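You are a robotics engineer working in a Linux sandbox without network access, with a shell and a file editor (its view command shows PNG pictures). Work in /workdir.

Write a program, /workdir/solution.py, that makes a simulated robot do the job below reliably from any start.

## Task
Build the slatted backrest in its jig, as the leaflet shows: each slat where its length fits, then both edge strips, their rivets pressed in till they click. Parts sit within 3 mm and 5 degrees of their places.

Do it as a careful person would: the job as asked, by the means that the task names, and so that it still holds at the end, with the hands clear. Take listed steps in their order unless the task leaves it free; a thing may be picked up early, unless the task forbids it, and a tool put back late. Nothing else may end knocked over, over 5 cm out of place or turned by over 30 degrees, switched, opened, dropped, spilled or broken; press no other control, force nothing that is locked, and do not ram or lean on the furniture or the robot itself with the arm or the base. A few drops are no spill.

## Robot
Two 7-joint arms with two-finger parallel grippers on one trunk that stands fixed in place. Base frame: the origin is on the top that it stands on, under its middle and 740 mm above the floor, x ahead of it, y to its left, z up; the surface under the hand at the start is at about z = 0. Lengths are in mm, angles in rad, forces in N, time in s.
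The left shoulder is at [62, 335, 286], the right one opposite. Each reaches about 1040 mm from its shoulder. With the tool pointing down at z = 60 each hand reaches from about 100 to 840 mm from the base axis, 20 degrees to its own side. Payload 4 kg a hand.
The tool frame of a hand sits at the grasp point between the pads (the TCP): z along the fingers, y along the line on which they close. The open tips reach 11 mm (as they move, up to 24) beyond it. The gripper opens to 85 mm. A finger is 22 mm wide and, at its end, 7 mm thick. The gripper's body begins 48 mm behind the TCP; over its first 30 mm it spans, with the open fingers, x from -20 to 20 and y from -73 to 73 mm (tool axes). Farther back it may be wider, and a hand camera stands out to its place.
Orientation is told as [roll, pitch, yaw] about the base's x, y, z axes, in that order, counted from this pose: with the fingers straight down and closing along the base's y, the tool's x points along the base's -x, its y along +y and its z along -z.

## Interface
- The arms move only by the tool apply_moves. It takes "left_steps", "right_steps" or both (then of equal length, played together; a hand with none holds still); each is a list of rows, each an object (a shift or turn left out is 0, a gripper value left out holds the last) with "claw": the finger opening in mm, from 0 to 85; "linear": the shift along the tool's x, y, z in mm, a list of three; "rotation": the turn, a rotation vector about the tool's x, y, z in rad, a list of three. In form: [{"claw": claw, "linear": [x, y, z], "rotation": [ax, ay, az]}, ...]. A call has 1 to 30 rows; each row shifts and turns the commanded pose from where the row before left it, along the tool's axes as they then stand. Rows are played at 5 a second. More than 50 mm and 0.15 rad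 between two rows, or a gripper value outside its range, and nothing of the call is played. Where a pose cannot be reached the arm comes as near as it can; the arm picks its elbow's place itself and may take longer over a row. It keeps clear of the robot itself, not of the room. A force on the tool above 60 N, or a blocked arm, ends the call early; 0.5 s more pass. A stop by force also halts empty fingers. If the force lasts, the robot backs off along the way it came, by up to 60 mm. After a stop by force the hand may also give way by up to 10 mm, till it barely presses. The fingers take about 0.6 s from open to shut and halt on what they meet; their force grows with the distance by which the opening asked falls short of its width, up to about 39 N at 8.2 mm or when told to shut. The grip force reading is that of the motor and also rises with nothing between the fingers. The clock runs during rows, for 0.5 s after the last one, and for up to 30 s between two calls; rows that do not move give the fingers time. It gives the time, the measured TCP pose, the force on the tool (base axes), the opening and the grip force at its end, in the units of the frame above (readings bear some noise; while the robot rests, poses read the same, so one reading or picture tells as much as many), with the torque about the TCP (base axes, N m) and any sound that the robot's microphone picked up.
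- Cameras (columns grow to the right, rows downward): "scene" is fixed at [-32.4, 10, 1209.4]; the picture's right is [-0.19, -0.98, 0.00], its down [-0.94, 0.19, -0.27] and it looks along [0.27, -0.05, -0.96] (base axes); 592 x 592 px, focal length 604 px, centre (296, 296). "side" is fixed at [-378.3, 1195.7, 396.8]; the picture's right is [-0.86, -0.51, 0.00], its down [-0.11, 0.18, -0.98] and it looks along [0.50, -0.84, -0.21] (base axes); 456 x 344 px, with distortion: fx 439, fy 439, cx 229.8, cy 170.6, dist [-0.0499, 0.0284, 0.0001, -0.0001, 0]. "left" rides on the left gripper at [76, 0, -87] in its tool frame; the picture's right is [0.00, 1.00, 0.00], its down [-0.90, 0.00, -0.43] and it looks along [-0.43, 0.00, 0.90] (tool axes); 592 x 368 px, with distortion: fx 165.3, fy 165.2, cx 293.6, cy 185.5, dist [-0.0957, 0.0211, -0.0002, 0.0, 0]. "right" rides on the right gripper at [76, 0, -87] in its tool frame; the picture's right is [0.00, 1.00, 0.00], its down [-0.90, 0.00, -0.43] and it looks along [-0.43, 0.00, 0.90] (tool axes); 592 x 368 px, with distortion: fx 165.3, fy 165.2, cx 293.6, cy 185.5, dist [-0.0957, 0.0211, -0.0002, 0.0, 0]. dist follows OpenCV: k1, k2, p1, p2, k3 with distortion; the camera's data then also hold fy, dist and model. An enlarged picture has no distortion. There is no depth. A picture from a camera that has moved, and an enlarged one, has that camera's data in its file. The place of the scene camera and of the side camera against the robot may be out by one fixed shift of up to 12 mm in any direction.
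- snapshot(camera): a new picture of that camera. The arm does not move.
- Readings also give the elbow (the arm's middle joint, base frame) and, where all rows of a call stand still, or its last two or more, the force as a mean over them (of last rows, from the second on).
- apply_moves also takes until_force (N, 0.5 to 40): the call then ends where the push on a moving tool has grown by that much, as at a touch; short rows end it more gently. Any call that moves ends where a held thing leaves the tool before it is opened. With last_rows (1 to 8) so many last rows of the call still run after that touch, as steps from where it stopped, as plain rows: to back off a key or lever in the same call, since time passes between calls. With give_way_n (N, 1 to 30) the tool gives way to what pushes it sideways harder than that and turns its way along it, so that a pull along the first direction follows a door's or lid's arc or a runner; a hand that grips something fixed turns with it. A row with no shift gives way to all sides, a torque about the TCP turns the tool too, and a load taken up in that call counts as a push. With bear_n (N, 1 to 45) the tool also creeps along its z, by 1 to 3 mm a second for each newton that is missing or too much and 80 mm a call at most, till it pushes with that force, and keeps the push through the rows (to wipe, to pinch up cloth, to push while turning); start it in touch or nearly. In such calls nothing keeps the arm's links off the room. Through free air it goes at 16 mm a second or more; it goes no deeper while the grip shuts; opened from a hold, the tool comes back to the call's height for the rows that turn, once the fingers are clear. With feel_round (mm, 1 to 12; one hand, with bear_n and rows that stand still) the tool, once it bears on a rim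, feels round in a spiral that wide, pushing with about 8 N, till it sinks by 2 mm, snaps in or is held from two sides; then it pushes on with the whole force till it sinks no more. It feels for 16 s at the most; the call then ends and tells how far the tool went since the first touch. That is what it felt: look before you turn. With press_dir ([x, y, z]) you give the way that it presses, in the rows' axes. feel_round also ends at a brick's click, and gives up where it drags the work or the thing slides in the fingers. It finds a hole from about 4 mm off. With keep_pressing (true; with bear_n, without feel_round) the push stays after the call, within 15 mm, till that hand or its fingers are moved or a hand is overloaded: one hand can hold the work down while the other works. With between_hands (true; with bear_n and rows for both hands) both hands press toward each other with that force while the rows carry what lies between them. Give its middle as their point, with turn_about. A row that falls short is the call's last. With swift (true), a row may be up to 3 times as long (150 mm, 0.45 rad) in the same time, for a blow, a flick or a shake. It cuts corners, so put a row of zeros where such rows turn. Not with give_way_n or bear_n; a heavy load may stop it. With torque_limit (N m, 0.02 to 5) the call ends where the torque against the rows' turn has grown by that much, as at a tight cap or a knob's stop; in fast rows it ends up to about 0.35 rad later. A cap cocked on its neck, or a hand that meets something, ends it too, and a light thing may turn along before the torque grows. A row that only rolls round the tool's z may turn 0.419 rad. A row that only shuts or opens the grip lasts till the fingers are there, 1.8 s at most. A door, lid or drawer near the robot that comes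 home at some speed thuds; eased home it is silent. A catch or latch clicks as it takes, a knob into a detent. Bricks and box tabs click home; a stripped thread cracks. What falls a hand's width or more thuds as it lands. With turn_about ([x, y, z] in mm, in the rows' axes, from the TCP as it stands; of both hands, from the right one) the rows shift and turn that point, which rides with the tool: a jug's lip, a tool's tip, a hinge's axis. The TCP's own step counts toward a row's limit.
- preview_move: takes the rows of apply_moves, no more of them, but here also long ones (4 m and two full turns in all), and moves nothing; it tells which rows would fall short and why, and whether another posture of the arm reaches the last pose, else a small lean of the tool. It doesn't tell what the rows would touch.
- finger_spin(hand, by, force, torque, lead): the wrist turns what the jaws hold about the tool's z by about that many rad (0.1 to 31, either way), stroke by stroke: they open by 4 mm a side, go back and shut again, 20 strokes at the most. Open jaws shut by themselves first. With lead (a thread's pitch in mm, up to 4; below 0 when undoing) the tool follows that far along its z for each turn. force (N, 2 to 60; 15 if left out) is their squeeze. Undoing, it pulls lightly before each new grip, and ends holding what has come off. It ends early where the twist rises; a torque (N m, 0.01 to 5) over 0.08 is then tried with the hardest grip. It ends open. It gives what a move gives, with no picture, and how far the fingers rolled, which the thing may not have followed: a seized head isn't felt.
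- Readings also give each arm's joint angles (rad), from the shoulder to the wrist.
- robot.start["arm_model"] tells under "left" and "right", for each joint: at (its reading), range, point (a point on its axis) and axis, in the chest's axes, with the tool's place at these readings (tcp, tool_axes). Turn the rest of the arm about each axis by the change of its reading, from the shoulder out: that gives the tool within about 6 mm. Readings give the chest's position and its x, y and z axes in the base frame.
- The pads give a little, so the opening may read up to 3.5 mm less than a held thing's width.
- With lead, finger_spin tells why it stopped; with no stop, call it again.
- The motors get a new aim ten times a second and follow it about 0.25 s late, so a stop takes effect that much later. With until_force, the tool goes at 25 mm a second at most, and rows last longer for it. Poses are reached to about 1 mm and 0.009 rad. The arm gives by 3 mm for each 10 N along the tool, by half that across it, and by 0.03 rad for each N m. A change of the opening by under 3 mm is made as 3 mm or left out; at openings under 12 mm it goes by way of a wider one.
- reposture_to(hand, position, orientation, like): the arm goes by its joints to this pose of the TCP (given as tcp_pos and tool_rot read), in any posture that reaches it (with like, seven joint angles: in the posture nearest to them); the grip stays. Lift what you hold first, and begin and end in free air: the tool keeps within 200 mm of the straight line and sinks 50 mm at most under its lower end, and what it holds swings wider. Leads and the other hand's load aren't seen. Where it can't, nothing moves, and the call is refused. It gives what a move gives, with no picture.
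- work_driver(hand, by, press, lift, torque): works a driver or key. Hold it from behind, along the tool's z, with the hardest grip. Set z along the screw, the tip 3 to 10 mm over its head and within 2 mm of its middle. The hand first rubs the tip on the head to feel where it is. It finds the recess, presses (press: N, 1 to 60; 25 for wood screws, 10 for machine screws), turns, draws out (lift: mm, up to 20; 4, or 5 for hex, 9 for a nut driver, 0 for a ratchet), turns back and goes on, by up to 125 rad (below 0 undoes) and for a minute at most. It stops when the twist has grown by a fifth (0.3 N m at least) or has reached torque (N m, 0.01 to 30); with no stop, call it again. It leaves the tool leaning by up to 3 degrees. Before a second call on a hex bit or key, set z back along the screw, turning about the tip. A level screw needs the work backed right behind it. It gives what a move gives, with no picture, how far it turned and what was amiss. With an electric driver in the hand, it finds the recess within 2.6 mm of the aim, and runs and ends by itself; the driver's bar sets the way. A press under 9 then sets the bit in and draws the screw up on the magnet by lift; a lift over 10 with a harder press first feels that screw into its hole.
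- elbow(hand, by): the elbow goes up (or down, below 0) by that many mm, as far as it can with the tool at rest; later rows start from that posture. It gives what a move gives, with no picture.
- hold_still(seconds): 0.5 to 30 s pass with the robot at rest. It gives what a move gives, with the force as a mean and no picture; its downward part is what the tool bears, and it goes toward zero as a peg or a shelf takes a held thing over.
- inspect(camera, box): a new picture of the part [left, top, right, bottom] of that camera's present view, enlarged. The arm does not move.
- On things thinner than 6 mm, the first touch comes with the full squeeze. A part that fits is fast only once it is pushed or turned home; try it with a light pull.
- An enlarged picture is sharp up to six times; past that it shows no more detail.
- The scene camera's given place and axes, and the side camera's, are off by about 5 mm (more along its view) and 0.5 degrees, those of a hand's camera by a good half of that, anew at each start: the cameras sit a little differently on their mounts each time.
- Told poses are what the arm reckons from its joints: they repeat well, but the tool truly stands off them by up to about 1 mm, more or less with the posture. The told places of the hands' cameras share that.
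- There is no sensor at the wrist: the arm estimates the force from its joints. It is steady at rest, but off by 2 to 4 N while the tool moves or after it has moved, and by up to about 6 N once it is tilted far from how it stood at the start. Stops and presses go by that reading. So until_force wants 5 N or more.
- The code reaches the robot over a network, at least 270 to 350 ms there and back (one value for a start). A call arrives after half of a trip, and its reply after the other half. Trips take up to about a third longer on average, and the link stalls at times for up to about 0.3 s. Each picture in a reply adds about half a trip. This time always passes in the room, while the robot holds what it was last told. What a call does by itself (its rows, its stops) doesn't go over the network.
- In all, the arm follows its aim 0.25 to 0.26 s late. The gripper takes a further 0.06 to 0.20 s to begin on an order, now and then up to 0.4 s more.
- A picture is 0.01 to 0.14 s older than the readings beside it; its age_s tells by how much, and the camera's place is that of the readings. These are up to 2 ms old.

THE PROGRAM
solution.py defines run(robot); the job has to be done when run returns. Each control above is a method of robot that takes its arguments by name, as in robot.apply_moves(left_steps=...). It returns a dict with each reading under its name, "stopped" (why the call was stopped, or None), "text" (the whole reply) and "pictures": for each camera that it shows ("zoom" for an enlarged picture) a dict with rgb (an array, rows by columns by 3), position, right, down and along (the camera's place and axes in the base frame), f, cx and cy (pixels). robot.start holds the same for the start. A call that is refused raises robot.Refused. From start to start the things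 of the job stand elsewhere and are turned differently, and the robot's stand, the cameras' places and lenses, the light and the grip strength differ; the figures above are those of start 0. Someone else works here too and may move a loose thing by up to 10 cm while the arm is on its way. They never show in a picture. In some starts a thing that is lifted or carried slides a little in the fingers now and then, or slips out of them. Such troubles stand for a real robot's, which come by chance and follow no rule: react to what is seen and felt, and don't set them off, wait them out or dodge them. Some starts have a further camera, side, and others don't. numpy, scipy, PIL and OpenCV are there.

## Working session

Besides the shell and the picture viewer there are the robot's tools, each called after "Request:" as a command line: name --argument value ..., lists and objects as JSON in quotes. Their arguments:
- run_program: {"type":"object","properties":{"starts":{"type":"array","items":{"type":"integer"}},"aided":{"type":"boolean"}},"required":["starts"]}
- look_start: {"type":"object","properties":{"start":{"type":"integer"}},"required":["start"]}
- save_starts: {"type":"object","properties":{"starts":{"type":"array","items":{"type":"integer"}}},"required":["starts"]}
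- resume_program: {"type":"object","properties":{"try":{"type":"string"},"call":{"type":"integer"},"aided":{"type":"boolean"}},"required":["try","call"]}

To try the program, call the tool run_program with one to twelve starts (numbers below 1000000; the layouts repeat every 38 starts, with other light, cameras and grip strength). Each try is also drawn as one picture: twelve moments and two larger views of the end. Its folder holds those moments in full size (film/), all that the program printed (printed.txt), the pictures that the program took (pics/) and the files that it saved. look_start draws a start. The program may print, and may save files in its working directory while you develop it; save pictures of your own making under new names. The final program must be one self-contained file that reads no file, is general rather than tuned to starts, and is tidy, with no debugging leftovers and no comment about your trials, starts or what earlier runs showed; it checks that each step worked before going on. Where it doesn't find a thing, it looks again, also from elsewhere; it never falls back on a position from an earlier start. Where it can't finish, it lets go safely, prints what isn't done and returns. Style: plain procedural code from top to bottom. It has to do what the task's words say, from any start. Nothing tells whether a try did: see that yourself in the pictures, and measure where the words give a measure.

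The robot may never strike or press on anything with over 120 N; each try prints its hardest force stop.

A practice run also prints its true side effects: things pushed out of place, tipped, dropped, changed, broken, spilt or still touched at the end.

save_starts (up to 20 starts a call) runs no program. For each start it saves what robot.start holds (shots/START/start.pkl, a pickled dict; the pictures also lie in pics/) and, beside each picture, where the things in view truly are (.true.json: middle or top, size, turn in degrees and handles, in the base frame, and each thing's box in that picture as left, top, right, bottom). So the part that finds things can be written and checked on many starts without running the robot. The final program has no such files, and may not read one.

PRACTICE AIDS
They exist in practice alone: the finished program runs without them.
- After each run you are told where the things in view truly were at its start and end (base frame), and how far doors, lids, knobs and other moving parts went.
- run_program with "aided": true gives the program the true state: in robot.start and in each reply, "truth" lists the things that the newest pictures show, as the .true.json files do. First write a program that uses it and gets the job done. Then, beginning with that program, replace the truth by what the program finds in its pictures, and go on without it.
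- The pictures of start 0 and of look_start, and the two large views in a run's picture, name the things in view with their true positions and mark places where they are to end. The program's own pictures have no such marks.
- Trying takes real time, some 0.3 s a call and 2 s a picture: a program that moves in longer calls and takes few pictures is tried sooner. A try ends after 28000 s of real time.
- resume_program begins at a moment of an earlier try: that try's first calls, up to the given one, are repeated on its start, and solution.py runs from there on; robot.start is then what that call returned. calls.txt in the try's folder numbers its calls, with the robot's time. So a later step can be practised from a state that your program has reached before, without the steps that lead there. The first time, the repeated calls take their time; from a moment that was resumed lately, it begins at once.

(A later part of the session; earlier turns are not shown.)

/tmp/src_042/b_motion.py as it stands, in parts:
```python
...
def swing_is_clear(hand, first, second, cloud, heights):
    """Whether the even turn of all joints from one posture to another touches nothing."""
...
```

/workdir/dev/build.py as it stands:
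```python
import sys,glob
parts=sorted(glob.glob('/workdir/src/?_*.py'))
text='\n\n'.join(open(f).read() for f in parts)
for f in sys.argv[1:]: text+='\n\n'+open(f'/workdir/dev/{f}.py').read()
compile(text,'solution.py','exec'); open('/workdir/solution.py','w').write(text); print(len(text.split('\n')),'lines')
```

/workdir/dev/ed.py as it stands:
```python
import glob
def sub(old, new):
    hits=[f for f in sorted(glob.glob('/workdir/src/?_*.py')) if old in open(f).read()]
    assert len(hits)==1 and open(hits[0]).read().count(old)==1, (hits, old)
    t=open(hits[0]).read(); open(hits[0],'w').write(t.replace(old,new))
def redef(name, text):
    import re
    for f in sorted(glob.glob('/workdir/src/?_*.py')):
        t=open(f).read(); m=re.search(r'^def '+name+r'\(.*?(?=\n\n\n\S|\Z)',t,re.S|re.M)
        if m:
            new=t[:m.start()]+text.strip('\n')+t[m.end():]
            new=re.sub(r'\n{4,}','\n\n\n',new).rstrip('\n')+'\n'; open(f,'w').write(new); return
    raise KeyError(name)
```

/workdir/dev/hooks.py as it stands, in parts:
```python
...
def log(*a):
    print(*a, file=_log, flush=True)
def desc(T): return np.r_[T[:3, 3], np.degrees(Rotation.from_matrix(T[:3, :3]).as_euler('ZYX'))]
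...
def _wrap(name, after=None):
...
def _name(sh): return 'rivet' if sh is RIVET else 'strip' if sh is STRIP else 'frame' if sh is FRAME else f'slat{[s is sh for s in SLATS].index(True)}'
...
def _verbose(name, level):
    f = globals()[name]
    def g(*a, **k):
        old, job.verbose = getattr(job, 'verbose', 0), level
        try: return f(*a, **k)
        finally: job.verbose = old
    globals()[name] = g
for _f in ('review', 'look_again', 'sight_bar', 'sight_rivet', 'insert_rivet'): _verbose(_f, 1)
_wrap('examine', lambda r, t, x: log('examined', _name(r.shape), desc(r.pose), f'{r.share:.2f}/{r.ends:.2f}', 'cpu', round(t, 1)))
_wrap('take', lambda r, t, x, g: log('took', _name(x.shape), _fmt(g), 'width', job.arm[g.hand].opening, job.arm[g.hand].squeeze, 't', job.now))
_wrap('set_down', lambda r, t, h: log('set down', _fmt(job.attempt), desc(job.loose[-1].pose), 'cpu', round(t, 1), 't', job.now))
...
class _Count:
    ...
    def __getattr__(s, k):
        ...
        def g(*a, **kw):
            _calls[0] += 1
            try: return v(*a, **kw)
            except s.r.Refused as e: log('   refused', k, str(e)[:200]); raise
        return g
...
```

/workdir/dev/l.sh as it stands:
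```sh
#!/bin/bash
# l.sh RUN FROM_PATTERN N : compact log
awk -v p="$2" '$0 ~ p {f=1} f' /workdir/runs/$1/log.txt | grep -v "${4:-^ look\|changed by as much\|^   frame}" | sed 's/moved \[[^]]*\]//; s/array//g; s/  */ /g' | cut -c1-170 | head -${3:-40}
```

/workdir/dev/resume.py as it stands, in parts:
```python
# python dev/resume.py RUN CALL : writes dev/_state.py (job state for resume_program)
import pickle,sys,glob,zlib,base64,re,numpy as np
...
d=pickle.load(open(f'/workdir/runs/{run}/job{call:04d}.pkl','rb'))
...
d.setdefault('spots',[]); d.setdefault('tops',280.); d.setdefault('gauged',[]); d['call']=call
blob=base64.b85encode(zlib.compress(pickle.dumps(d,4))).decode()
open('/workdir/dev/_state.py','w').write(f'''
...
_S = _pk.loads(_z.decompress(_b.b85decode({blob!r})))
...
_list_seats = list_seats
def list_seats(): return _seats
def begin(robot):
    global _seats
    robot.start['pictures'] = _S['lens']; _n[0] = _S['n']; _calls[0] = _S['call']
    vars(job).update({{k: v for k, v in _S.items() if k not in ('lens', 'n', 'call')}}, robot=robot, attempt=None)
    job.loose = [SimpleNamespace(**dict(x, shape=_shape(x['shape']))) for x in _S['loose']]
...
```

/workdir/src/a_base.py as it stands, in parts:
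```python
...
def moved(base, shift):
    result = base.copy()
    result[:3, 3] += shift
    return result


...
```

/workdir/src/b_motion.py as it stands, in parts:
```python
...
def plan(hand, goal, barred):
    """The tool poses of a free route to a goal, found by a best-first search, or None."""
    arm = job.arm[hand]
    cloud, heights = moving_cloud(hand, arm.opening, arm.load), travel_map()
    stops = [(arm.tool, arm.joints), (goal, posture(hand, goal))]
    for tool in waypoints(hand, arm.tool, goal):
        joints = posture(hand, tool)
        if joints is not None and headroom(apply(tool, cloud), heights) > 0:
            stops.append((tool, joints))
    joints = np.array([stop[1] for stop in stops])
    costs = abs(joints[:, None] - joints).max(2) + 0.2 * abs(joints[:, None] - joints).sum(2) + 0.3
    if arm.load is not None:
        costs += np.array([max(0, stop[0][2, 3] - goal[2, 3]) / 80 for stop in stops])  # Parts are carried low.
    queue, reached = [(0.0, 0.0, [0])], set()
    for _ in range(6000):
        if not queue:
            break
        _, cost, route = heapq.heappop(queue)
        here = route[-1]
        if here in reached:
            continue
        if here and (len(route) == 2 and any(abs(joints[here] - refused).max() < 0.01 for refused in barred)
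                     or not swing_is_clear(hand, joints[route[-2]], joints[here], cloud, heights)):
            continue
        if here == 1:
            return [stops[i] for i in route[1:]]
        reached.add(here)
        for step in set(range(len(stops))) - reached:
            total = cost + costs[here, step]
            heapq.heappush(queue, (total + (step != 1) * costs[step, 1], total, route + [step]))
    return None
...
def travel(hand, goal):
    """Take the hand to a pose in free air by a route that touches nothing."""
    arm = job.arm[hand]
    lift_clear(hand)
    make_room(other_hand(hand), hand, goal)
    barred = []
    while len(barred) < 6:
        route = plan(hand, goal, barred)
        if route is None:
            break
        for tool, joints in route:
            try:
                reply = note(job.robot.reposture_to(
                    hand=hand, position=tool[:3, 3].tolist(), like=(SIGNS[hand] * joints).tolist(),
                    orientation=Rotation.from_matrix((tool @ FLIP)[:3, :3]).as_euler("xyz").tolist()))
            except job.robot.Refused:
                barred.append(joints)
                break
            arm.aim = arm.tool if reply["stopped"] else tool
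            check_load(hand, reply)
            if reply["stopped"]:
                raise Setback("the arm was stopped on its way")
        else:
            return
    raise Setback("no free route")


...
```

```bash
cd /workdir; awk '$0 ~ /call 563/ {f=1} f' runs/043_start82/log.txt | head -22 | cut -c1-200; grep -n "" runs/043_start82/calls.txt | sed -n 560,583p | cut -c1-220; ls runs/043_start82/film
```

```text
== slat 7 pic 166 call 563 t 974.6
 look right pic 166 [207.2  -58.   214.    22.61   0.17 180.  ] [ 1.04  0.13  0.03  2.05 -0.    0.96  0.68] cpu 0.2 t 979.0
 look right pic 167 [247.2  -66.7  240.4  157.31  17.3  179.89] [ 1.2   0.12  0.04  2.01 -0.35  1.06 -1.32] cpu 0.2 t 986.5
 look right pic 168 [ 442.6   -47.    196.1   157.48  -17.42 -179.89] [ 0.47  0.63  0.03  1.39  0.22  1.33 -2.33] cpu 0.2 t 991.0
   frame [360.98 -13.78  23.92   0.09   0.03  -0.14] 1.0
examined slat6 [276.46 -31.87  17.92  89.88  -0.41  -0.24] 0.50/0.00 cpu 5.9
   reply 1000.0 ['heard: thud']
!! take Setback: the fingers found nothing pic 169 t 1019.0
!!!! slat 7 the fingers found nothing pic 169 t 1019.0
   reply 1020.1 ['stopped in row 1 (left hand): the held thing left the tool; the commanded pose is now the measured one']
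== slat 7 pic 169 call 579 t 1020.1
 look left pic 169 [ 305.9    38.5   312.9  -112.28   -0.06  179.89] [-0.83  0.18 -0.05  1.63  0.01  1.32  1.09] cpu 0.3 t 1023.7
 look left pic 170 [456.6   44.4  312.3  -89.87  -0.11 179.89] [-0.61  0.44 -0.02  1.28  0.01  1.43  0.94] cpu 0.2 t 1026.3
  part slat6 [278.83 -22.74  22.81  89.73  -0.54  -3.13] 0.64 0.0
  part rivet [ 250.09 -560.37    6.95  156.87    0.      0.  ] 0.5 0.0
  part rivet [434.98 264.54   9.04  90.18  16.24   0.37] 1.0 0.0
 look left pic 171 [ 348.2     6.1   220.8  -157.31    0.   -179.89] [-0.79  0.38 -0.07  1.68  0.03  1.09  1.88] cpu 0.2 t 1032.3
 look left pic 172 [254.3  -22.9  247.1  180.    17.19 179.77] [-1.24  0.23 -0.05  1.85  0.36  1.01  1.67] cpu 0.2 t 1035.1
 look left pic 173 [ 443.3    -4.9   201.5  -157.31  -17.19  179.89] [-0.57  0.68  0.01  1.27 -0.25  1.37  2.25] cpu 0.3 t 1038.6
   frame [362.8  -13.38  23.9   -0.11   0.02   0.03] 1.0
examined slat6 [279.3    0.92  16.96  89.7    1.71  -3.2 ] 0.50/0.00 cpu 6.0
!!!! slat 7 no hand gets a grip on the part pic 174 t 1038.6
560:560 970.4 s reposture_to
561:561 970.7 s inspect
562:562 974.6 s reposture_to
563:563 974.9 s inspect
564:564 979.0 s reposture_to
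565:565 979.3 s inspect
566:566 986.5 s reposture_to
567:567 986.8 s inspect
568:568 991.0 s reposture_to
569:569 991.3 s inspect
570:570 1000.0 s apply_moves
571:571 1008.0 s reposture_to
572:572 1012.0 s reposture_to
573:573 1013.0 s apply_moves
574:574 1014.0 s apply_moves
575:575 1015.0 s apply_moves
576:576 1016.0 s apply_moves
577:577 1017.4 s apply_moves
578:578 1019.0 s apply_moves
579:579 1020.1 s apply_moves
580:580 1023.7 s reposture_to
581:581 1024.0 s inspect
582:582 1026.3 s reposture_to
583:583 1026.6 s inspect
00_0s.png
01_64s.png
02_133s.png
03_190s.png
04_267s.png
05_372s.png
06_570s.png
07_788s.png
08_975s.png
09_1138s.png
10_1415s.png
11_1621s.png
```

View /workdir/runs/043_start82/film.png

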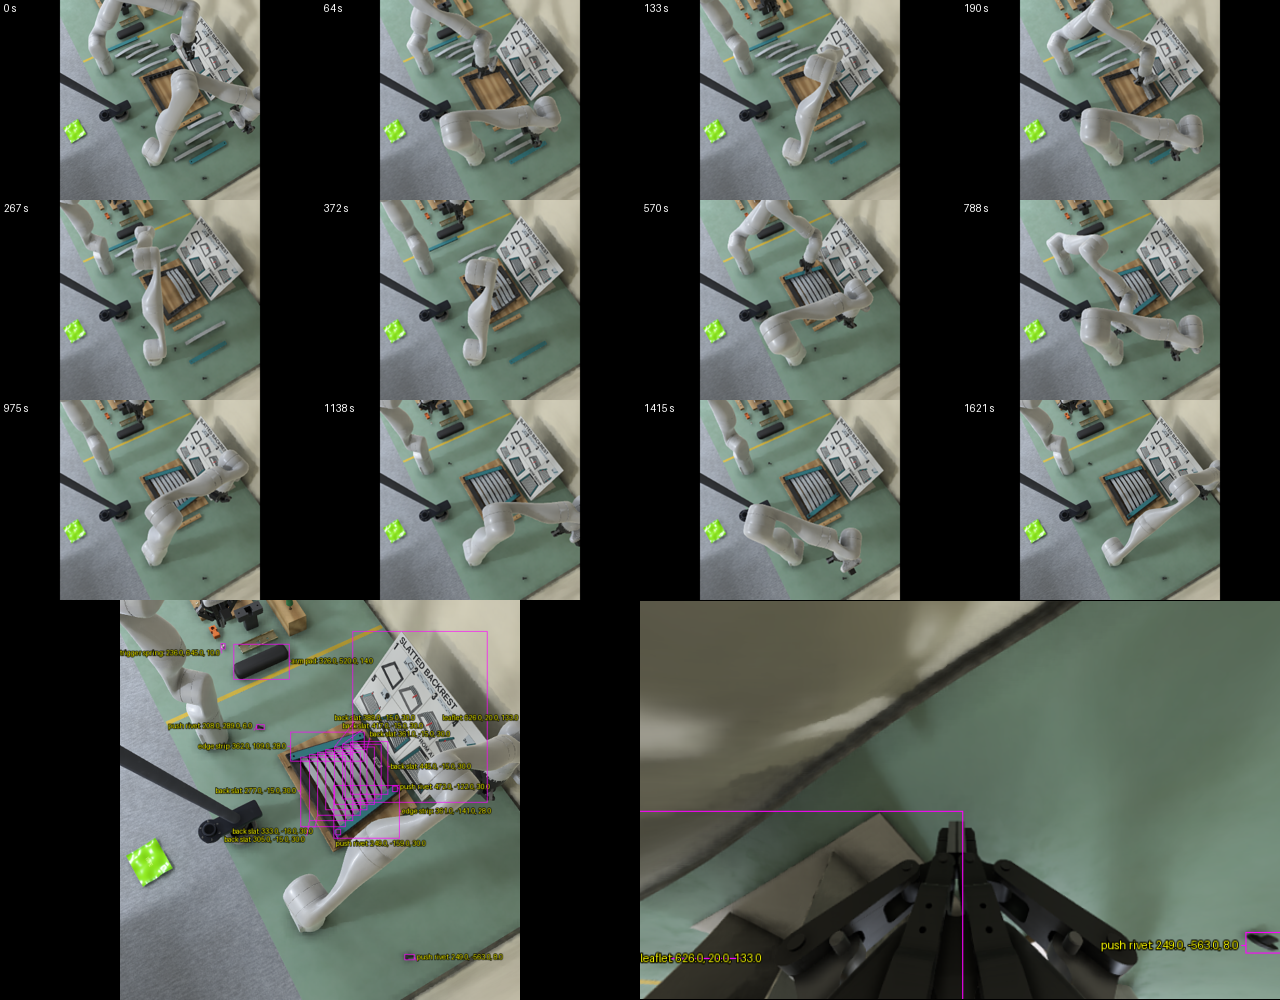

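```bash
cd /workdir; grep -c refused runs/042_start82/log.txt; grep refused runs/042_start82/log.txt | cut -c1-160 | sort | uniq -c | sort -rn | head; grep -n "853.8\|^529 " runs/042_start82/calls.txt; for r in runs/042_*; do echo $r $(grep -c refused $r/log.txt) $(wc -l < $r/calls.txt) $(ls $r/job*.pkl | tail -1); done
```

```text
12
     12    refused reposture_to it found no way there; nothing moved
516:516 853.8 s apply_moves
529:529 881.9 s apply_moves
runs/042_start53 0 605 runs/042_start53/job0605.pkl
runs/042_start55 0 604 runs/042_start55/job0604.pkl
runs/042_start56 6 659 runs/042_start56/job0665.pkl
runs/042_start57 0 737 runs/042_start57/job0737.pkl
runs/042_start58 4 664 runs/042_start58/job0668.pkl
runs/042_start59 0 862 runs/042_start59/job0862.pkl
runs/042_start60 0 693 runs/042_start60/job0693.pkl
runs/042_start61 0 659 runs/042_start61/job0659.pkl
runs/042_start62 0 891 runs/042_start62/job0891.pkl
runs/042_start80 0 737 runs/042_start80/job0737.pkl
runs/042_start82 12 740 runs/042_start82/job0752.pkl
runs/042_start88 18 653 runs/042_start88/job0671.pkl
```

```bash
cd /workdir; python - <<'E'
t=open('dev/resume.py').read()
t=t.replace("blob=base64","""call=d['call']=max(int(l.split()[0]) for l in open(f'/workdir/runs/{run}/calls.txt') if l[0].isdigit() and float(l.split()[1])<=d['now']+0.01); print('resume at call',call)
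blob=base64""")
t=t.replace("def list_seats(): return _seats\n","""def list_seats(): return _seats
_lay_all = lay_all
def lay_all(seats):
    if not all(s.name in _S['placed'] for s in seats): _lay_all(seats)
""")
open('dev/resume.py','w').write(t)
E
python dev/resume.py 042_start82 529; python dev/build.py hooks _state; for r in 82 88 56 58; do echo "## $r"; grep -B2 -A1 refused runs/042_start$r/log.txt | sed 's/array//g; s/  */ /g' | cut -c1-230 | head -24; done
```

```text
resume at call 516
14553 bytes; placed ['slat 1', 'slat 2', 'slat 3', 'slat 4', 'slat 5', 'slat 6', 'slat 7', 'strip 1', 'strip 2', 'rivet 1', 'rivet 2']
2165 lines
## 82
!! travel Setback: no free route pic 104 t 495.5
 plan right [([191., -16., 220., 28., 0., 180.]), ([ -8., 199., 326., 67., -17., 180.])] 0.1
 refused reposture_to it found no way there; nothing moved
 plan right [([102., 88., 220., 46., 0., 180.]), ([ -8., 199., 326., 67., -17., 180.])] 0.1
 refused reposture_to it found no way there; nothing moved
 plan right [([102., 88., 220., 46., 0., 180.]), ([ -8., 199., 326., 67., -17., 180.])] 0.1
 refused reposture_to it found no way there; nothing moved
 plan right [([104., 88., 220., 46., 0., 180.]), ([ -8., 199., 326., 67., -17., 180.])] 0.1
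 refused reposture_to it found no way there; nothing moved
 plan right [([105., 88., 220., 46., 0., 180.]), ([ -8., 199., 326., 67., -17., 180.])] 0.1
 refused reposture_to it found no way there; nothing moved
 plan right [([107., 87., 220., 47., 0., 180.]), ([ -8., 199., 326., 67., -17., 180.])] 0.1
 refused reposture_to it found no way there; nothing moved
!! travel Setback: no free route pic 104 t 510.0
 refused reposture_to it found no way there; nothing moved
 plan right [([108., 87., 220., 47., 0., 180.]), ([ 10., 229., 317., 90., -34., 180.])] 0.1
 refused reposture_to it found no way there; nothing moved
 plan right [([110., 87., 220., 47., 0., 180.]), ([ 10., 229., 317., 90., -34., 180.])] 0.1
 refused reposture_to it found no way there; nothing moved
 plan right [([111., 87., 220., 47., 0., 180.]), ([ 10., 229., 317., 90., -34., 180.])] 0.1
 refused reposture_to it found no way there; nothing moved
 plan right [([114., 87., 220., 47., 0., 180.]), ([ 10., 229., 317., 90., -34., 180.])] 0.1
 refused reposture_to it found no way there; nothing moved
 plan right [([115., 86., 220., 47., 0., 180.]), ([ 10., 229., 317., 90., -34., 180.])] 0.1
## 88
 look left pic 103 [ 104.1 576.3 344. -157.48 0.29 -179.89] [ 1.36 -0.15 0.04 1.87 0. 1.41 -2.14] cpu 0.2 t 528.1
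 plan right [([ 466., -222., 130., 10., 0., 180.]), ([-116., 51., 340., 38., 0., 180.]), ([-63., 327., 317., 45., -34., 180.])] 1.2
 refused reposture_to it found no way there; nothing moved
 plan right [([ 466., -224., 130., 10., 0., 180.]), ([-116., 51., 340., 38., 0., 180.]), ([-63., 327., 317., 45., -34., 180.])] 0.8
 refused reposture_to it found no way there; nothing moved
 plan right [([ 466., -224., 155., 10., 0., -180.]), ([-116., 51., 340., 38., 0., 180.]), ([-63., 327., 317., 45., -34., 180.])] 0.9
 refused reposture_to it found no way there; nothing moved
 plan right [([ 466., -224., 165., 10., 0., -180.]), ([-116., 51., 340., 38., 0., 180.]), ([-63., 327., 317., 45., -34., 180.])] 0.8
 refused reposture_to it found no way there; nothing moved
 plan right [([ 466., -224., 175., 10., 0., -180.]), ([-116., 51., 340., 38., 0., 180.]), ([-63., 327., 317., 45., -34., 180.])] 0.9
 refused reposture_to it found no way there; nothing moved
 plan right [([-116., 51., 340., 25., 0., 180.]), ([-63., 327., 317., 45., -34., 180.])] 0.4
 refused reposture_to it found no way there; nothing moved
!! travel Setback: no free route pic 104 t 548.6
 plan right [([-86., 64., 340., 46., 0., 180.]), ([-86., 303., 326., 45., -17., 180.])] 0.4
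 refused reposture_to it found no way there; nothing moved
 plan right [([-86., 64., 365., 46., -0., 180.]), ([-86., 303., 326., 45., -17., 180.])] 0.1
 refused reposture_to it found no way there; nothing moved
 plan right [([-86., 64., 390., 46., 0., 180.]), ([-86., 303., 326., 45., -17., 180.])] 0.1
 refused reposture_to it found no way there; nothing moved
 plan right [([-86., 64., 410., 46., 0., 180.]), ([-86., 303., 326., 45., -17., 180.])] 0.1
 refused reposture_to it found no way there; nothing moved
 plan right [([-86., 64., 375., 46., 0., 180.]), ([-86., 303., 326., 45., -17., 180.])] 0.1
 refused reposture_to it found no way there; nothing moved
## 56
took rivet right cost 0.7/1.1 [ 545.85 -223.1 24.18 -60.28 -48.82 180. ] open 26 width 14.5 47.5 t 791.6
 plan right [([ 544., -223., 73., -61., -49., -180.]), ([ 243., -151., 79., 135., 24., 180.])] 0.1
 refused reposture_to it found no way there; nothing moved
 plan right [([ 544., -223., 84., -61., -49., -180.]), ([ 243., -151., 79., 135., 24., 180.])] 0.1
 refused reposture_to it found no way there; nothing moved
 plan right [([ 545., -222., 94., -61., -49., -180.]), ([ 243., -151., 79., 135., 24., 180.])] 0.1
 refused reposture_to it found no way there; nothing moved
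 plan right [([ 243., -151., 89., 135., 24., 180.]), ([ 243., -151., 79., 135., 24., 180.])] 0.1
 refused reposture_to it found no way there; nothing moved
 plan right [([ 544., -223., 104., -61., -49., -180.]), ([ 243., -151., 79., 135., 24., 180.])] 0.1
 refused reposture_to it found no way there; nothing moved
 plan right [([ 544., -223., 114., -61., -49., -180.]), ([ 243., -151., 79., 135., 24., 180.])] 0.1
 refused reposture_to it found no way there; nothing moved
!! travel Setback: no free route pic 142 t 798.9
## 58
 fit rivet pics [141] [ 177.94 -209.72 6.81 -179.3 -3.59 -0.04] moved [-0.57 0.78 -1.06 0.15 -0.48 -0. ] 1.00/1.00
took rivet left cost 2.4/3.0 [ 191.27 -208.81 25.8 -179.46 -53.11 180. ] open 26 width 14.4 39.2 t 777.0
 refused reposture_to it found no way there; nothing moved
 plan left [([ 192., -210., 74., -179., -53., 180.]), ([ 261., -142., 73., 60., 40., -180.])] 0.1
 refused reposture_to it found no way there; nothing moved
 plan left [([ 192., -210., 85., -179., -53., -180.]), ([ 261., -142., 73., 60., 40., -180.])] 0.1
 refused reposture_to it found no way there; nothing moved
 plan left [([ 261., -142., 83., 60., 40., -180.]), ([ 261., -142., 73., 60., 40., -180.])] 0.1
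 refused reposture_to it found no way there; nothing moved
 plan left [([ 193., -210., 95., -179., -53., 180.]), ([ 261., -142., 73., 60., 40., -180.])] 0.1
```

Request:
resume_program --try "042_start82" --call 516

```text
start 82: the program ran to its end; ended at 1113 s after 136 calls; force stops 0; side effects: none; picture: runs/044_start82/film.png
truly, at the start (base frame, mm): back slat middle [309.0, 205.0, 14.0], turned -1.0 degrees; back slat middle [404.0, 268.0, 14.0], turned -1.0 degrees; back slat middle [323.0, 335.0, 14.0], turned -2.0 degrees; back slat middle [277.0, 384.0, 14.0], turned 0.0 degrees; back slat middle [430.0, -280.0, 14.0], turned 176.0 degrees; back slat middle [394.0, -347.0, 14.0], turned 0.0 degrees; back slat middle [276.0, -400.0, 14.0], turned -2.0 degrees; edge strip middle [221.0, 451.0, 4.0], turned -91.0 degrees; edge strip middle [345.0, -452.0, 4.0], turned -91.0 degrees; push rivet middle [82.0, -136.0, 8.0], turned -125.0 degrees; push rivet middle [192.0, -106.0, 8.0], turned 160.0 degrees; push rivet middle [186.0, -346.0, 8.0], turned -11.0 degrees; push rivet middle [249.0, -563.0, 8.0], turned -135.0 degrees; leaflet middle [626.0, 20.0, 133.0], turned -89.0 degrees; backrest frame middle [361.0, -15.0, 19.0], turned -90.0 degrees
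truly, at the end (base frame, mm): back slat middle [362.0, -15.0, 30.0], turned -90.0 degrees; back slat middle [278.0, -16.0, 30.0], turned -90.0 degrees; back slat middle [418.0, -15.0, 30.0], turned -90.0 degrees; back slat middle [334.0, -16.0, 30.0], turned -90.0 degrees; back slat middle [446.0, -15.0, 30.0], turned 90.0 degrees; back slat middle [306.0, -15.0, 30.0], turned -90.0 degrees; back slat middle [390.0, -15.0, 30.0], turned -90.0 degrees; edge strip middle [362.0, 110.0, 28.0], turned -100.0 degrees; edge strip middle [362.0, -141.0, 28.0], turned -80.0 degrees; push rivet middle [473.0, 91.0, 28.0], turned -93.0 degrees; push rivet middle [473.0, -122.0, 28.0], turned -66.0 degrees; push rivet middle [251.0, -159.0, 28.0], turned 175.0 degrees; push rivet middle [251.0, 129.0, 28.0], turned -139.0 degrees; backrest frame middle [362.0, -15.0, 19.0], turned -90.0 degrees; arm pad middle [326.0, 520.0, 14.0], turned -90.0 degrees; cross screwdriver middle [500.0, 627.0, 101.0], turned -90.0 degrees
The backrest is built.
events  clicks 4 461 s real 17 cpu
```

```bash
cd /workdir; dev/l.sh 044_start82 '' 70 '^  part\|^ look\|^  plan\|changed by\|bear\|fit rivet'; cat > /tmp/e3.py <<'E'
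exec(open('/workdir/dev/ed.py').read())
sub('''    """The tool poses of a free route to a goal, found by a best-first search, or None."""''',
'''    """The tool poses of a free route to a goal, found by a best-first search, or None.

    barred lists pairs of postures between which the robot has refused to move; moves like those are avoided.
    """''')
sub('''        if here and (len(route) == 2 and any(abs(joints[here] - refused).max() < 0.01 for refused in barred)
                     or not swing_is_clear(hand, joints[route[-2]], joints[here], cloud, heights)):''',
'''        if here and (any(abs(joints[route[-2:]] - refused).max() < 0.1 * np.ptp(refused, axis=0).max() for refused in barred)
                     or not swing_is_clear(hand, *joints[route[-2:]], cloud, heights)):''')
sub('''barred.append(joints)''','''barred.append(np.array([arm.joints, joints]))''')
E
python /tmp/e3.py; python dev/build.py hooks
```

```text
== rivet 3 pic 151 call 517 t 849.9
examined rivet [435.65 265.42 8.3 89.29 17.19 2.01] 0.98/1.00 cpu 1.1
took rivet right cost 1.1/1.6 [435.49 252.67 26.13 89.29 -40.81 180. ] open 26 width 14.4 44.1 t 877.8
 fit strip pics [154] [362.14 110.1 23.64 -9.76 -0.04 0.02] 0.94/0.00
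 fit strip pics [155] [362.14 110.41 23.64 -9.74 -0.03 0.01] 0.93/0.00
 touch True [463.9 79.7 67.5] [ 0.8 2.4 -1.2]
 fit strip pics [156] [362.03 109.94 23.64 -9.74 -0.04 0.02] 0.92/0.00
 touch True [470. 77.7 58.3] [2.2 2.6 1.5]
== rivet 4 pic 158 call 548 t 910.2
examined rivet [ 242.25 -559.28 7.88 -26.48 -2.63 -0.51] 0.99/1.00 cpu 1.2
took rivet right cost 1.0/1.5 [ 241.75 -559.04 26.68 -26.48 0. 180. ] open 26 width 14.7 44.5 t 940.6
set down right cost 3.9/4.2 [ 435. -330. 27.2 -30. 20.05 180. ] open 0 [ 429.95 -326.72 9.26 -29.89 17.48 -0.46] cpu 4.7 t 956.5
== rivet 4 pic 161 call 570 t 956.5
examined rivet [ 430.47 -326.72 8.31 -29.73 17.81 -0.41] 1.00/1.00 cpu 1.2
took rivet left cost 0.9/1.0 [ 418.51 -319.89 25.35 -29.73 -44.19 180. ] open 26 width 14.7 44.9 t 989.9
 fit strip pics [164] [363.52 110.74 23.64 -9.55 0.04 0.04] 0.74/0.00
 fit strip pics [164] [365.13 110.53 23.64 -9.52 0.03 0.05] 0.83/0.00
 fit strip pics [164] [365.09 110.61 23.64 -9.48 0.04 0.04] 0.85/0.00
 fit strip pics [164] [362.11 111.12 23.64 -9.49 0.02 0.04] 0.64/0.00
 fit strip pics [164] [361.78 111.04 23.64 -9.56 0.03 0.04] 0.64/0.00
 fit strip pics [164] [362.48 110.78 23.64 -9.61 0.04 0.04] 0.70/0.00
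 fit strip pics [164] [365.04 110.37 23.64 -9.6 0.05 0.04] 0.86/0.00
 fit strip pics [164] [365.41 110.56 23.64 -9.49 0. 0.05] 0.89/0.00
 fit strip pics [164] [365.23 110.68 23.64 -9.46 0.01 0.04] 0.86/0.00
 fit strip pics [164] [363.57 114.82 23.64 -9.73 -0.02 -0. ] 0.06/0.00
 fit strip pics [164] [362. 114.63 23.64 -9.77 0.01 0. ] 0.03/0.00
 fit strip pics [164] [358.22 111.75 23.64 -9.52 0.01 0.04] 0.62/0.00
 fit strip pics [164] [358.12 111.62 23.64 -9.6 0.03 0.04] 0.62/0.00
 fit strip pics [164] [358.62 111.27 23.64 -9.73 0.03 0.03] 0.56/0.00
 fit strip pics [164] [362.03 106.37 23.64 -9.83 0.01 -0. ] 0.10/0.00
 fit strip pics [164] [364.84 105.87 23.64 -9.76 -0. -0. ] 0.03/0.00
 fit strip pics [164] [365.31 110.35 23.64 -9.59 0.02 0.05] 0.86/0.00
 fit strip pics [165] [364.58 110.36 23.64 -9.54 0.07 0.06] 0.90/0.00
 fit strip pics [165] [364.64 110.37 23.64 -9.54 0.05 0.06] 0.90/0.00
 fit strip pics [165] [364.61 110.42 23.64 -9.51 0.06 0.06] 0.90/0.00
 fit strip pics [165] [361.58 110.91 23.64 -9.56 0.04 0.05] 0.74/0.00
 fit strip pics [165] [361.44 110.87 23.64 -9.58 0.05 0.05] 0.68/0.00
 fit strip pics [165] [362.04 110.68 23.64 -9.66 0.05 0.05] 0.72/0.00
 fit strip pics [165] [364.6 110.3 23.64 -9.58 0.06 0.06] 0.90/0.00
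 fit strip pics [165] [366.42 110.08 23.64 -9.56 0.03 0.05] 0.67/0.00
 fit strip pics [165] [364.73 110.45 23.64 -9.5 0.03 0.06] 0.92/0.00
 fit strip pics [165] [365.23 114.84 23.64 -9.74 -0.01 -0. ] 0.03/0.00
 fit strip pics [165] [362.27 114.83 23.64 -9.73 0. 0. ] 0.06/0.00
 fit strip pics [165] [357.81 111.53 23.64 -9.61 0.03 0.05] 0.62/0.00
 fit strip pics [165] [357.74 111.43 23.64 -9.66 0.04 0.05] 0.61/0.00
 fit strip pics [165] [360.59 110.81 23.64 -9.72 0.06 0.04] 0.59/0.00
 fit strip pics [165] [361.55 106.13 23.64 -9.81 0.01 -0. ] 0.05/0.00
 fit strip pics [165] [365.23 106. 23.64 -9.77 0. -0. ] 0.04/0.00
 fit strip pics [165] [365.23 110.21 23.64 -9.61 0.03 0.05] 0.78/0.00
 touch True [249.6 118.8 69.5] [-1.8 -0.6 0.9]
 fit strip pics [166] [364.05 110.43 23.64 -9.67 0.03 0.02] 0.62/0.00
 fit strip pics [166] [365. 110.26 23.64 -9.67 0.04 0.03] 0.77/0.00
 fit strip pics [166] [364.99 110.4 23.64 -9.59 0.04 0.03] 0.78/0.00
 fit strip pics [166] [361.81 111.02 23.64 -9.57 -0. 0.02] 0.59/0.00
 fit strip pics [166] [361.71 110.85 23.64 -9.67 0.02 0.02] 0.56/0.00
 fit strip pics [166] [362.25 110.7 23.64 -9.67 0. 0.01] 0.68/0.00
 fit strip pics [166] [364.93 110.1 23.64 -9.75 0.05 0.02] 0.78/0.00
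 fit strip pics [166] [366.9 110.05 23.64 -9.61 -0.01 0.02] 0.57/0.00
 fit strip pics [166] [365.1 110.52 23.64 -9.55 0.02 0.04] 0.79/0.00
 fit strip pics [166] [363.85 113.59 23.64 -9.65 -0.03 0. ] 0.05/0.00
 fit strip pics [166] [362.17 113.78 23.64 -9.68 -0.01 -0. ] 0.09/0.00
 fit strip pics [166] [358.18 111.67 23.64 -9.53 -0.02 0.02] 0.47/0.00
 fit strip pics [166] [358.07 111.46 23.64 -9.66 -0. 0.01] 0.47/0.00
 fit strip pics [166] [358.81 108. 23.64 -9.79 0. -0. ] 0.00/0.00
 fit strip pics [166] [362.07 105.82 23.64 -9.79 0.01 -0. ] 0.09/0.00
 fit strip pics [166] [364.84 106.31 23.64 -9.81 0.01 -0. ] 0.06/0.00
 fit strip pics [166] [365.27 110.12 23.64 -9.73 0. 0.02] 0.83/0.00
 touch False [242. 121.4 58.1] [-2.9 0.1 0.8]
== press rivet 1 pic 168 call 601 t 1016.7
 touch True [ 473.5 -121. 65.6] [-2.4 -1.4 0.8]
2148 lines
```

```bash
cd /workdir; grep '^== strip' runs/042_start55/log.txt; cat > dev/x9.py <<'E'
_begin9 = begin
def begin(robot):
    _begin9(robot)
    _seats[1][0].local = moved(_seats[1][0].local, (2.4, 0.8, 0)); _seats[1][1].local = moved(_seats[1][1].local, (-2.4, 0.0, 0))
_verbose('sight_rivet', 0)
E
c=$(grep -m1 '^== strip' runs/042_start55/log.txt | sed 's/.*call \([0-9]*\).*/\1/'); python dev/resume.py 042_start55 $c; python dev/build.py hooks _state x9
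```

```text
== strip 1 pic 90 call 249 t 410.7
== strip 2 pic 100 call 280 t 450.7
resume at call 248
8639 bytes; placed ['slat 1', 'slat 2', 'slat 3', 'slat 4', 'slat 5', 'slat 6', 'slat 7']
2175 lines
```

Request:
resume_program --try "042_start55" --call 249

```text
start 55: the program ran to its end; ended at 1183 s after 434 calls; force stops 0; side effects: none; picture: runs/045_start55/film.png
truly, at the start (base frame, mm): back slat middle [353.0, 196.0, 14.0], turned 0.0 degrees; back slat middle [316.0, 260.0, 14.0], turned 1.0 degrees; back slat middle [338.0, 300.0, 14.0], turned -1.0 degrees; back slat middle [339.0, 353.0, 14.0], turned 1.0 degrees; back slat middle [359.0, -291.0, 14.0], turned 0.0 degrees; back slat middle [338.0, -336.0, 14.0], turned 3.0 degrees; back slat middle [402.0, -398.0, 14.0], turned 0.0 degrees; edge strip middle [396.0, 425.0, 4.0], turned -85.0 degrees; edge strip middle [350.0, -482.0, 4.0], turned -104.0 degrees; push rivet middle [511.0, -268.0, 8.0], turned -94.0 degrees; push rivet middle [162.0, -69.0, 8.0], turned -178.0 degrees; push rivet middle [206.0, -155.0, 10.0], turned 168.0 degrees; push rivet middle [207.0, -14.0, 11.0], turned -172.0 degrees; leaflet middle [634.0, -21.0, 133.0], turned -90.0 degrees; backrest frame middle [361.0, -15.0, 19.0], turned -90.0 degrees
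truly, at the end (base frame, mm): back slat middle [362.0, -15.0, 30.0], turned 90.0 degrees; back slat middle [277.0, -15.0, 30.0], turned 90.0 degrees; back slat middle [418.0, -15.0, 30.0], turned -90.0 degrees; back slat middle [334.0, -15.0, 30.0], turned 90.0 degrees; back slat middle [446.0, -15.0, 30.0], turned 90.0 degrees; back slat middle [306.0, -15.0, 30.0], turned 90.0 degrees; back slat middle [390.0, -15.0, 30.0], turned 90.0 degrees; edge strip middle [362.0, 110.0, 28.0], turned -99.0 degrees; edge strip middle [362.0, -140.0, 28.0], turned -80.0 degrees; push rivet middle [473.0, -121.0, 28.0], turned 63.0 degrees; push rivet middle [250.0, 129.0, 28.0], turned -176.0 degrees; push rivet middle [251.0, -159.0, 28.0], turned 144.0 degrees; push rivet middle [472.0, 91.0, 28.0], turned -111.0 degrees; backrest frame middle [362.0, -15.0, 19.0], turned -90.0 degrees; arm pad middle [326.0, 520.0, 14.0], turned -90.0 degrees; cross screwdriver middle [500.0, 628.0, 101.0], turned -90.0 degrees
The backrest is built.
events  clicks 4 1080 s real 52 cpu
```

```bash
cd /workdir; dev/l.sh 045_start55 '== rivet 1' 90 '^  part\|^ look\|^  plan\|changed by\|bear\|fit rivet\|fit strip\|examined\|set down'
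```

```text
== rivet 1 pic 125 call 339 t 539.5
took rivet right cost 2.5/2.5 [ 511.89 -267.82 27.26 105.64 0. 180. ] open 35 width 24.0 43.6 t 568.8
== rivet 1 pic 128 call 358 t 582.6
took rivet right cost 1.0/1.0 [ 519.04 -326.65 26.7 -30.48 0. 180. ] open 26 width 14.8 43.6 t 603.8
== rivet 1 pic 131 call 377 t 616.4
took rivet left cost 1.1/1.4 [ 479.54 -261.14 26.16 -29.9 -40.68 180. ] open 26 width 14.4 43.8 t 645.5
 touch True [ 470.2 -106. 69.6] [ 1.1 -1. 1.2]
 touch True [ 477.4 -105.4 61.5] [ 1.4 -1.2 1.6]
 touch True [ 478. -106.2 61.4] [ 0.1 -2.8 1.6]
 touch True [ 475.5 -106.2 61.5] [ 0.3 -3.3 0.6]
 touch True [ 477.7 -104.7 61.7] [ 0.5 -1.5 1.2]
 touch True [ 476.1 -104.6 61.6] [ 1.7 -2.3 2.5]
 touch False [ 475.8 -108. 57.8] [ 0.4 -1.2 1.8]
== rivet 2 pic 138 call 436 t 706.6
took rivet left cost 3.8/4.4 [ 198.78 -152.79 30.32 -179.89 0. 180. ] open 31 width 15.6 44.2 t 732.0
== rivet 2 pic 141 call 453 t 750.6
took rivet left cost 1.0/1.0 [ 158.85 -75.48 26.69 -106.36 0. -180. ] open 26 width 14.8 43.6 t 776.5
== rivet 2 pic 144 call 472 t 795.7
took rivet left cost 1.8/1.8 [192.38 -9.68 26.94 -14.08 0. 180. ] open 26 width 14.8 44.0 t 823.8
== rivet 2 pic 147 call 493 t 841.8
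took rivet right cost 1.1/1.3 [410.78 231.52 26.21 5.72 -40.47 180. ] open 26 width 14.4 43.5 t 872.6
 touch True [ 249.3 -145.5 68.8] [-0.2 0. 1.3]
 touch False [ 241.6 -149.4 57.3] [-1.1 -1.6 -0.1]
== rivet 3 pic 154 call 524 t 903.1
took rivet right cost 1.0/1.5 [481.41 231.99 25.88 30.46 -36.35 180. ] open 26 width 14.8 43.8 t 936.8
 touch True [464.6 83.5 68.8] [2.2 1.7 1.3]
 touch True [472.3 79.6 60.8] [2.7 1.9 1.3]
 touch True [473.7 80. 60.4] [2.4 2.7 0.4]
 touch True [469.6 79.5 60.9] [2.4 3.1 0.3]
 touch True [472.8 80.9 60.7] [ 2.4 3. -0.7]
 touch True [470.9 81.1 60.8] [2.7 2.8 0.2]
 touch True [471.9 77.8 60.8] [2.6 2.9 0.6]
 touch False [473.1 78.6 58. ] [1.8 4.4 2.9]
== rivet 4 pic 161 call 593 t 1010.8
took rivet right cost 1.1/1.1 [434.81 282.3 26.06 89.88 -41.11 180. ] open 26 width 14.4 44.5 t 1047.0
 touch True [239.7 120. 70. ] [ 2.2 -0.2 -1. ]
 touch False [237.1 127.5 58.5] [ 0.2 -0.2 2.3]
== press rivet 1 pic 168 call 630 t 1080.1
 touch False [ 472.7 -121. 64.9] [2.1 0. 4.5]
 reply 1111.4 ['heard: snap']
pressed rivet 1 left cost 0.0/0.0 [ 472.43 -120.47 64.79 45. 0. 180. ] open 0 t 1113.2
== press rivet 2 pic 168 call 644 t 1113.2
 touch True [ 250.4 -159.3 65.3] [ 1. -0.4 2.7]
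 reply 1132.2 ['heard: snap']
pressed rivet 2 left cost 0.0/0.0 [ 250.5 -158.7 64.79 0. 0. 180. ] open 0 t 1134.1
== press rivet 3 pic 168 call 657 t 1134.1
 touch True [472.4 91.5 65.3] [ 2.2 -2.5 1.6]
 reply 1148.1 ['heard: snap']
pressed rivet 3 left cost 0.0/0.0 [472.01 91.73 64.79 45. 0. 180. ] open 0 t 1149.7
== press rivet 4 pic 168 call 666 t 1149.7
 touch True [249.6 129. 65.1] [ 2.6 -0.5 2.3]
 reply 1178.8 ['heard: snap']
pressed rivet 4 right cost 0.0/0.0 [249.94 129.1 64.79 0. 0. 180. ] open 0 t 1180.7
```

```bash
cd /workdir; python - <<'E'
t=open('dev/hooks.py').read()
t=t.replace("for _f in ('review', 'look_again', 'sight_bar', 'sight_rivet', 'insert_rivet'): _verbose(_f, 1)","""for _f in ('review', 'look_again', 'sight_bar', 'sight_rivet', 'insert_rivet'): _verbose(_f, 1)
_verbose('locate_near', 0)
_wrap('locate_near', lambda r, t, p, sh, g, *a: log('    fit', _name(sh), 'pics', [x.n for x in p], desc(r.pose), 'moved', desc(inv(g) @ r.pose), f'{r.share:.2f}/{r.best_end:.2f}'))""")
t=t.replace("except s.r.Refused as e: log(","except s.r.Refused as e: _calls[0] -= 1; log(")
open('dev/hooks.py','w').write(t)
E
python dev/build.py hooks
```

```text
2150 lines
```

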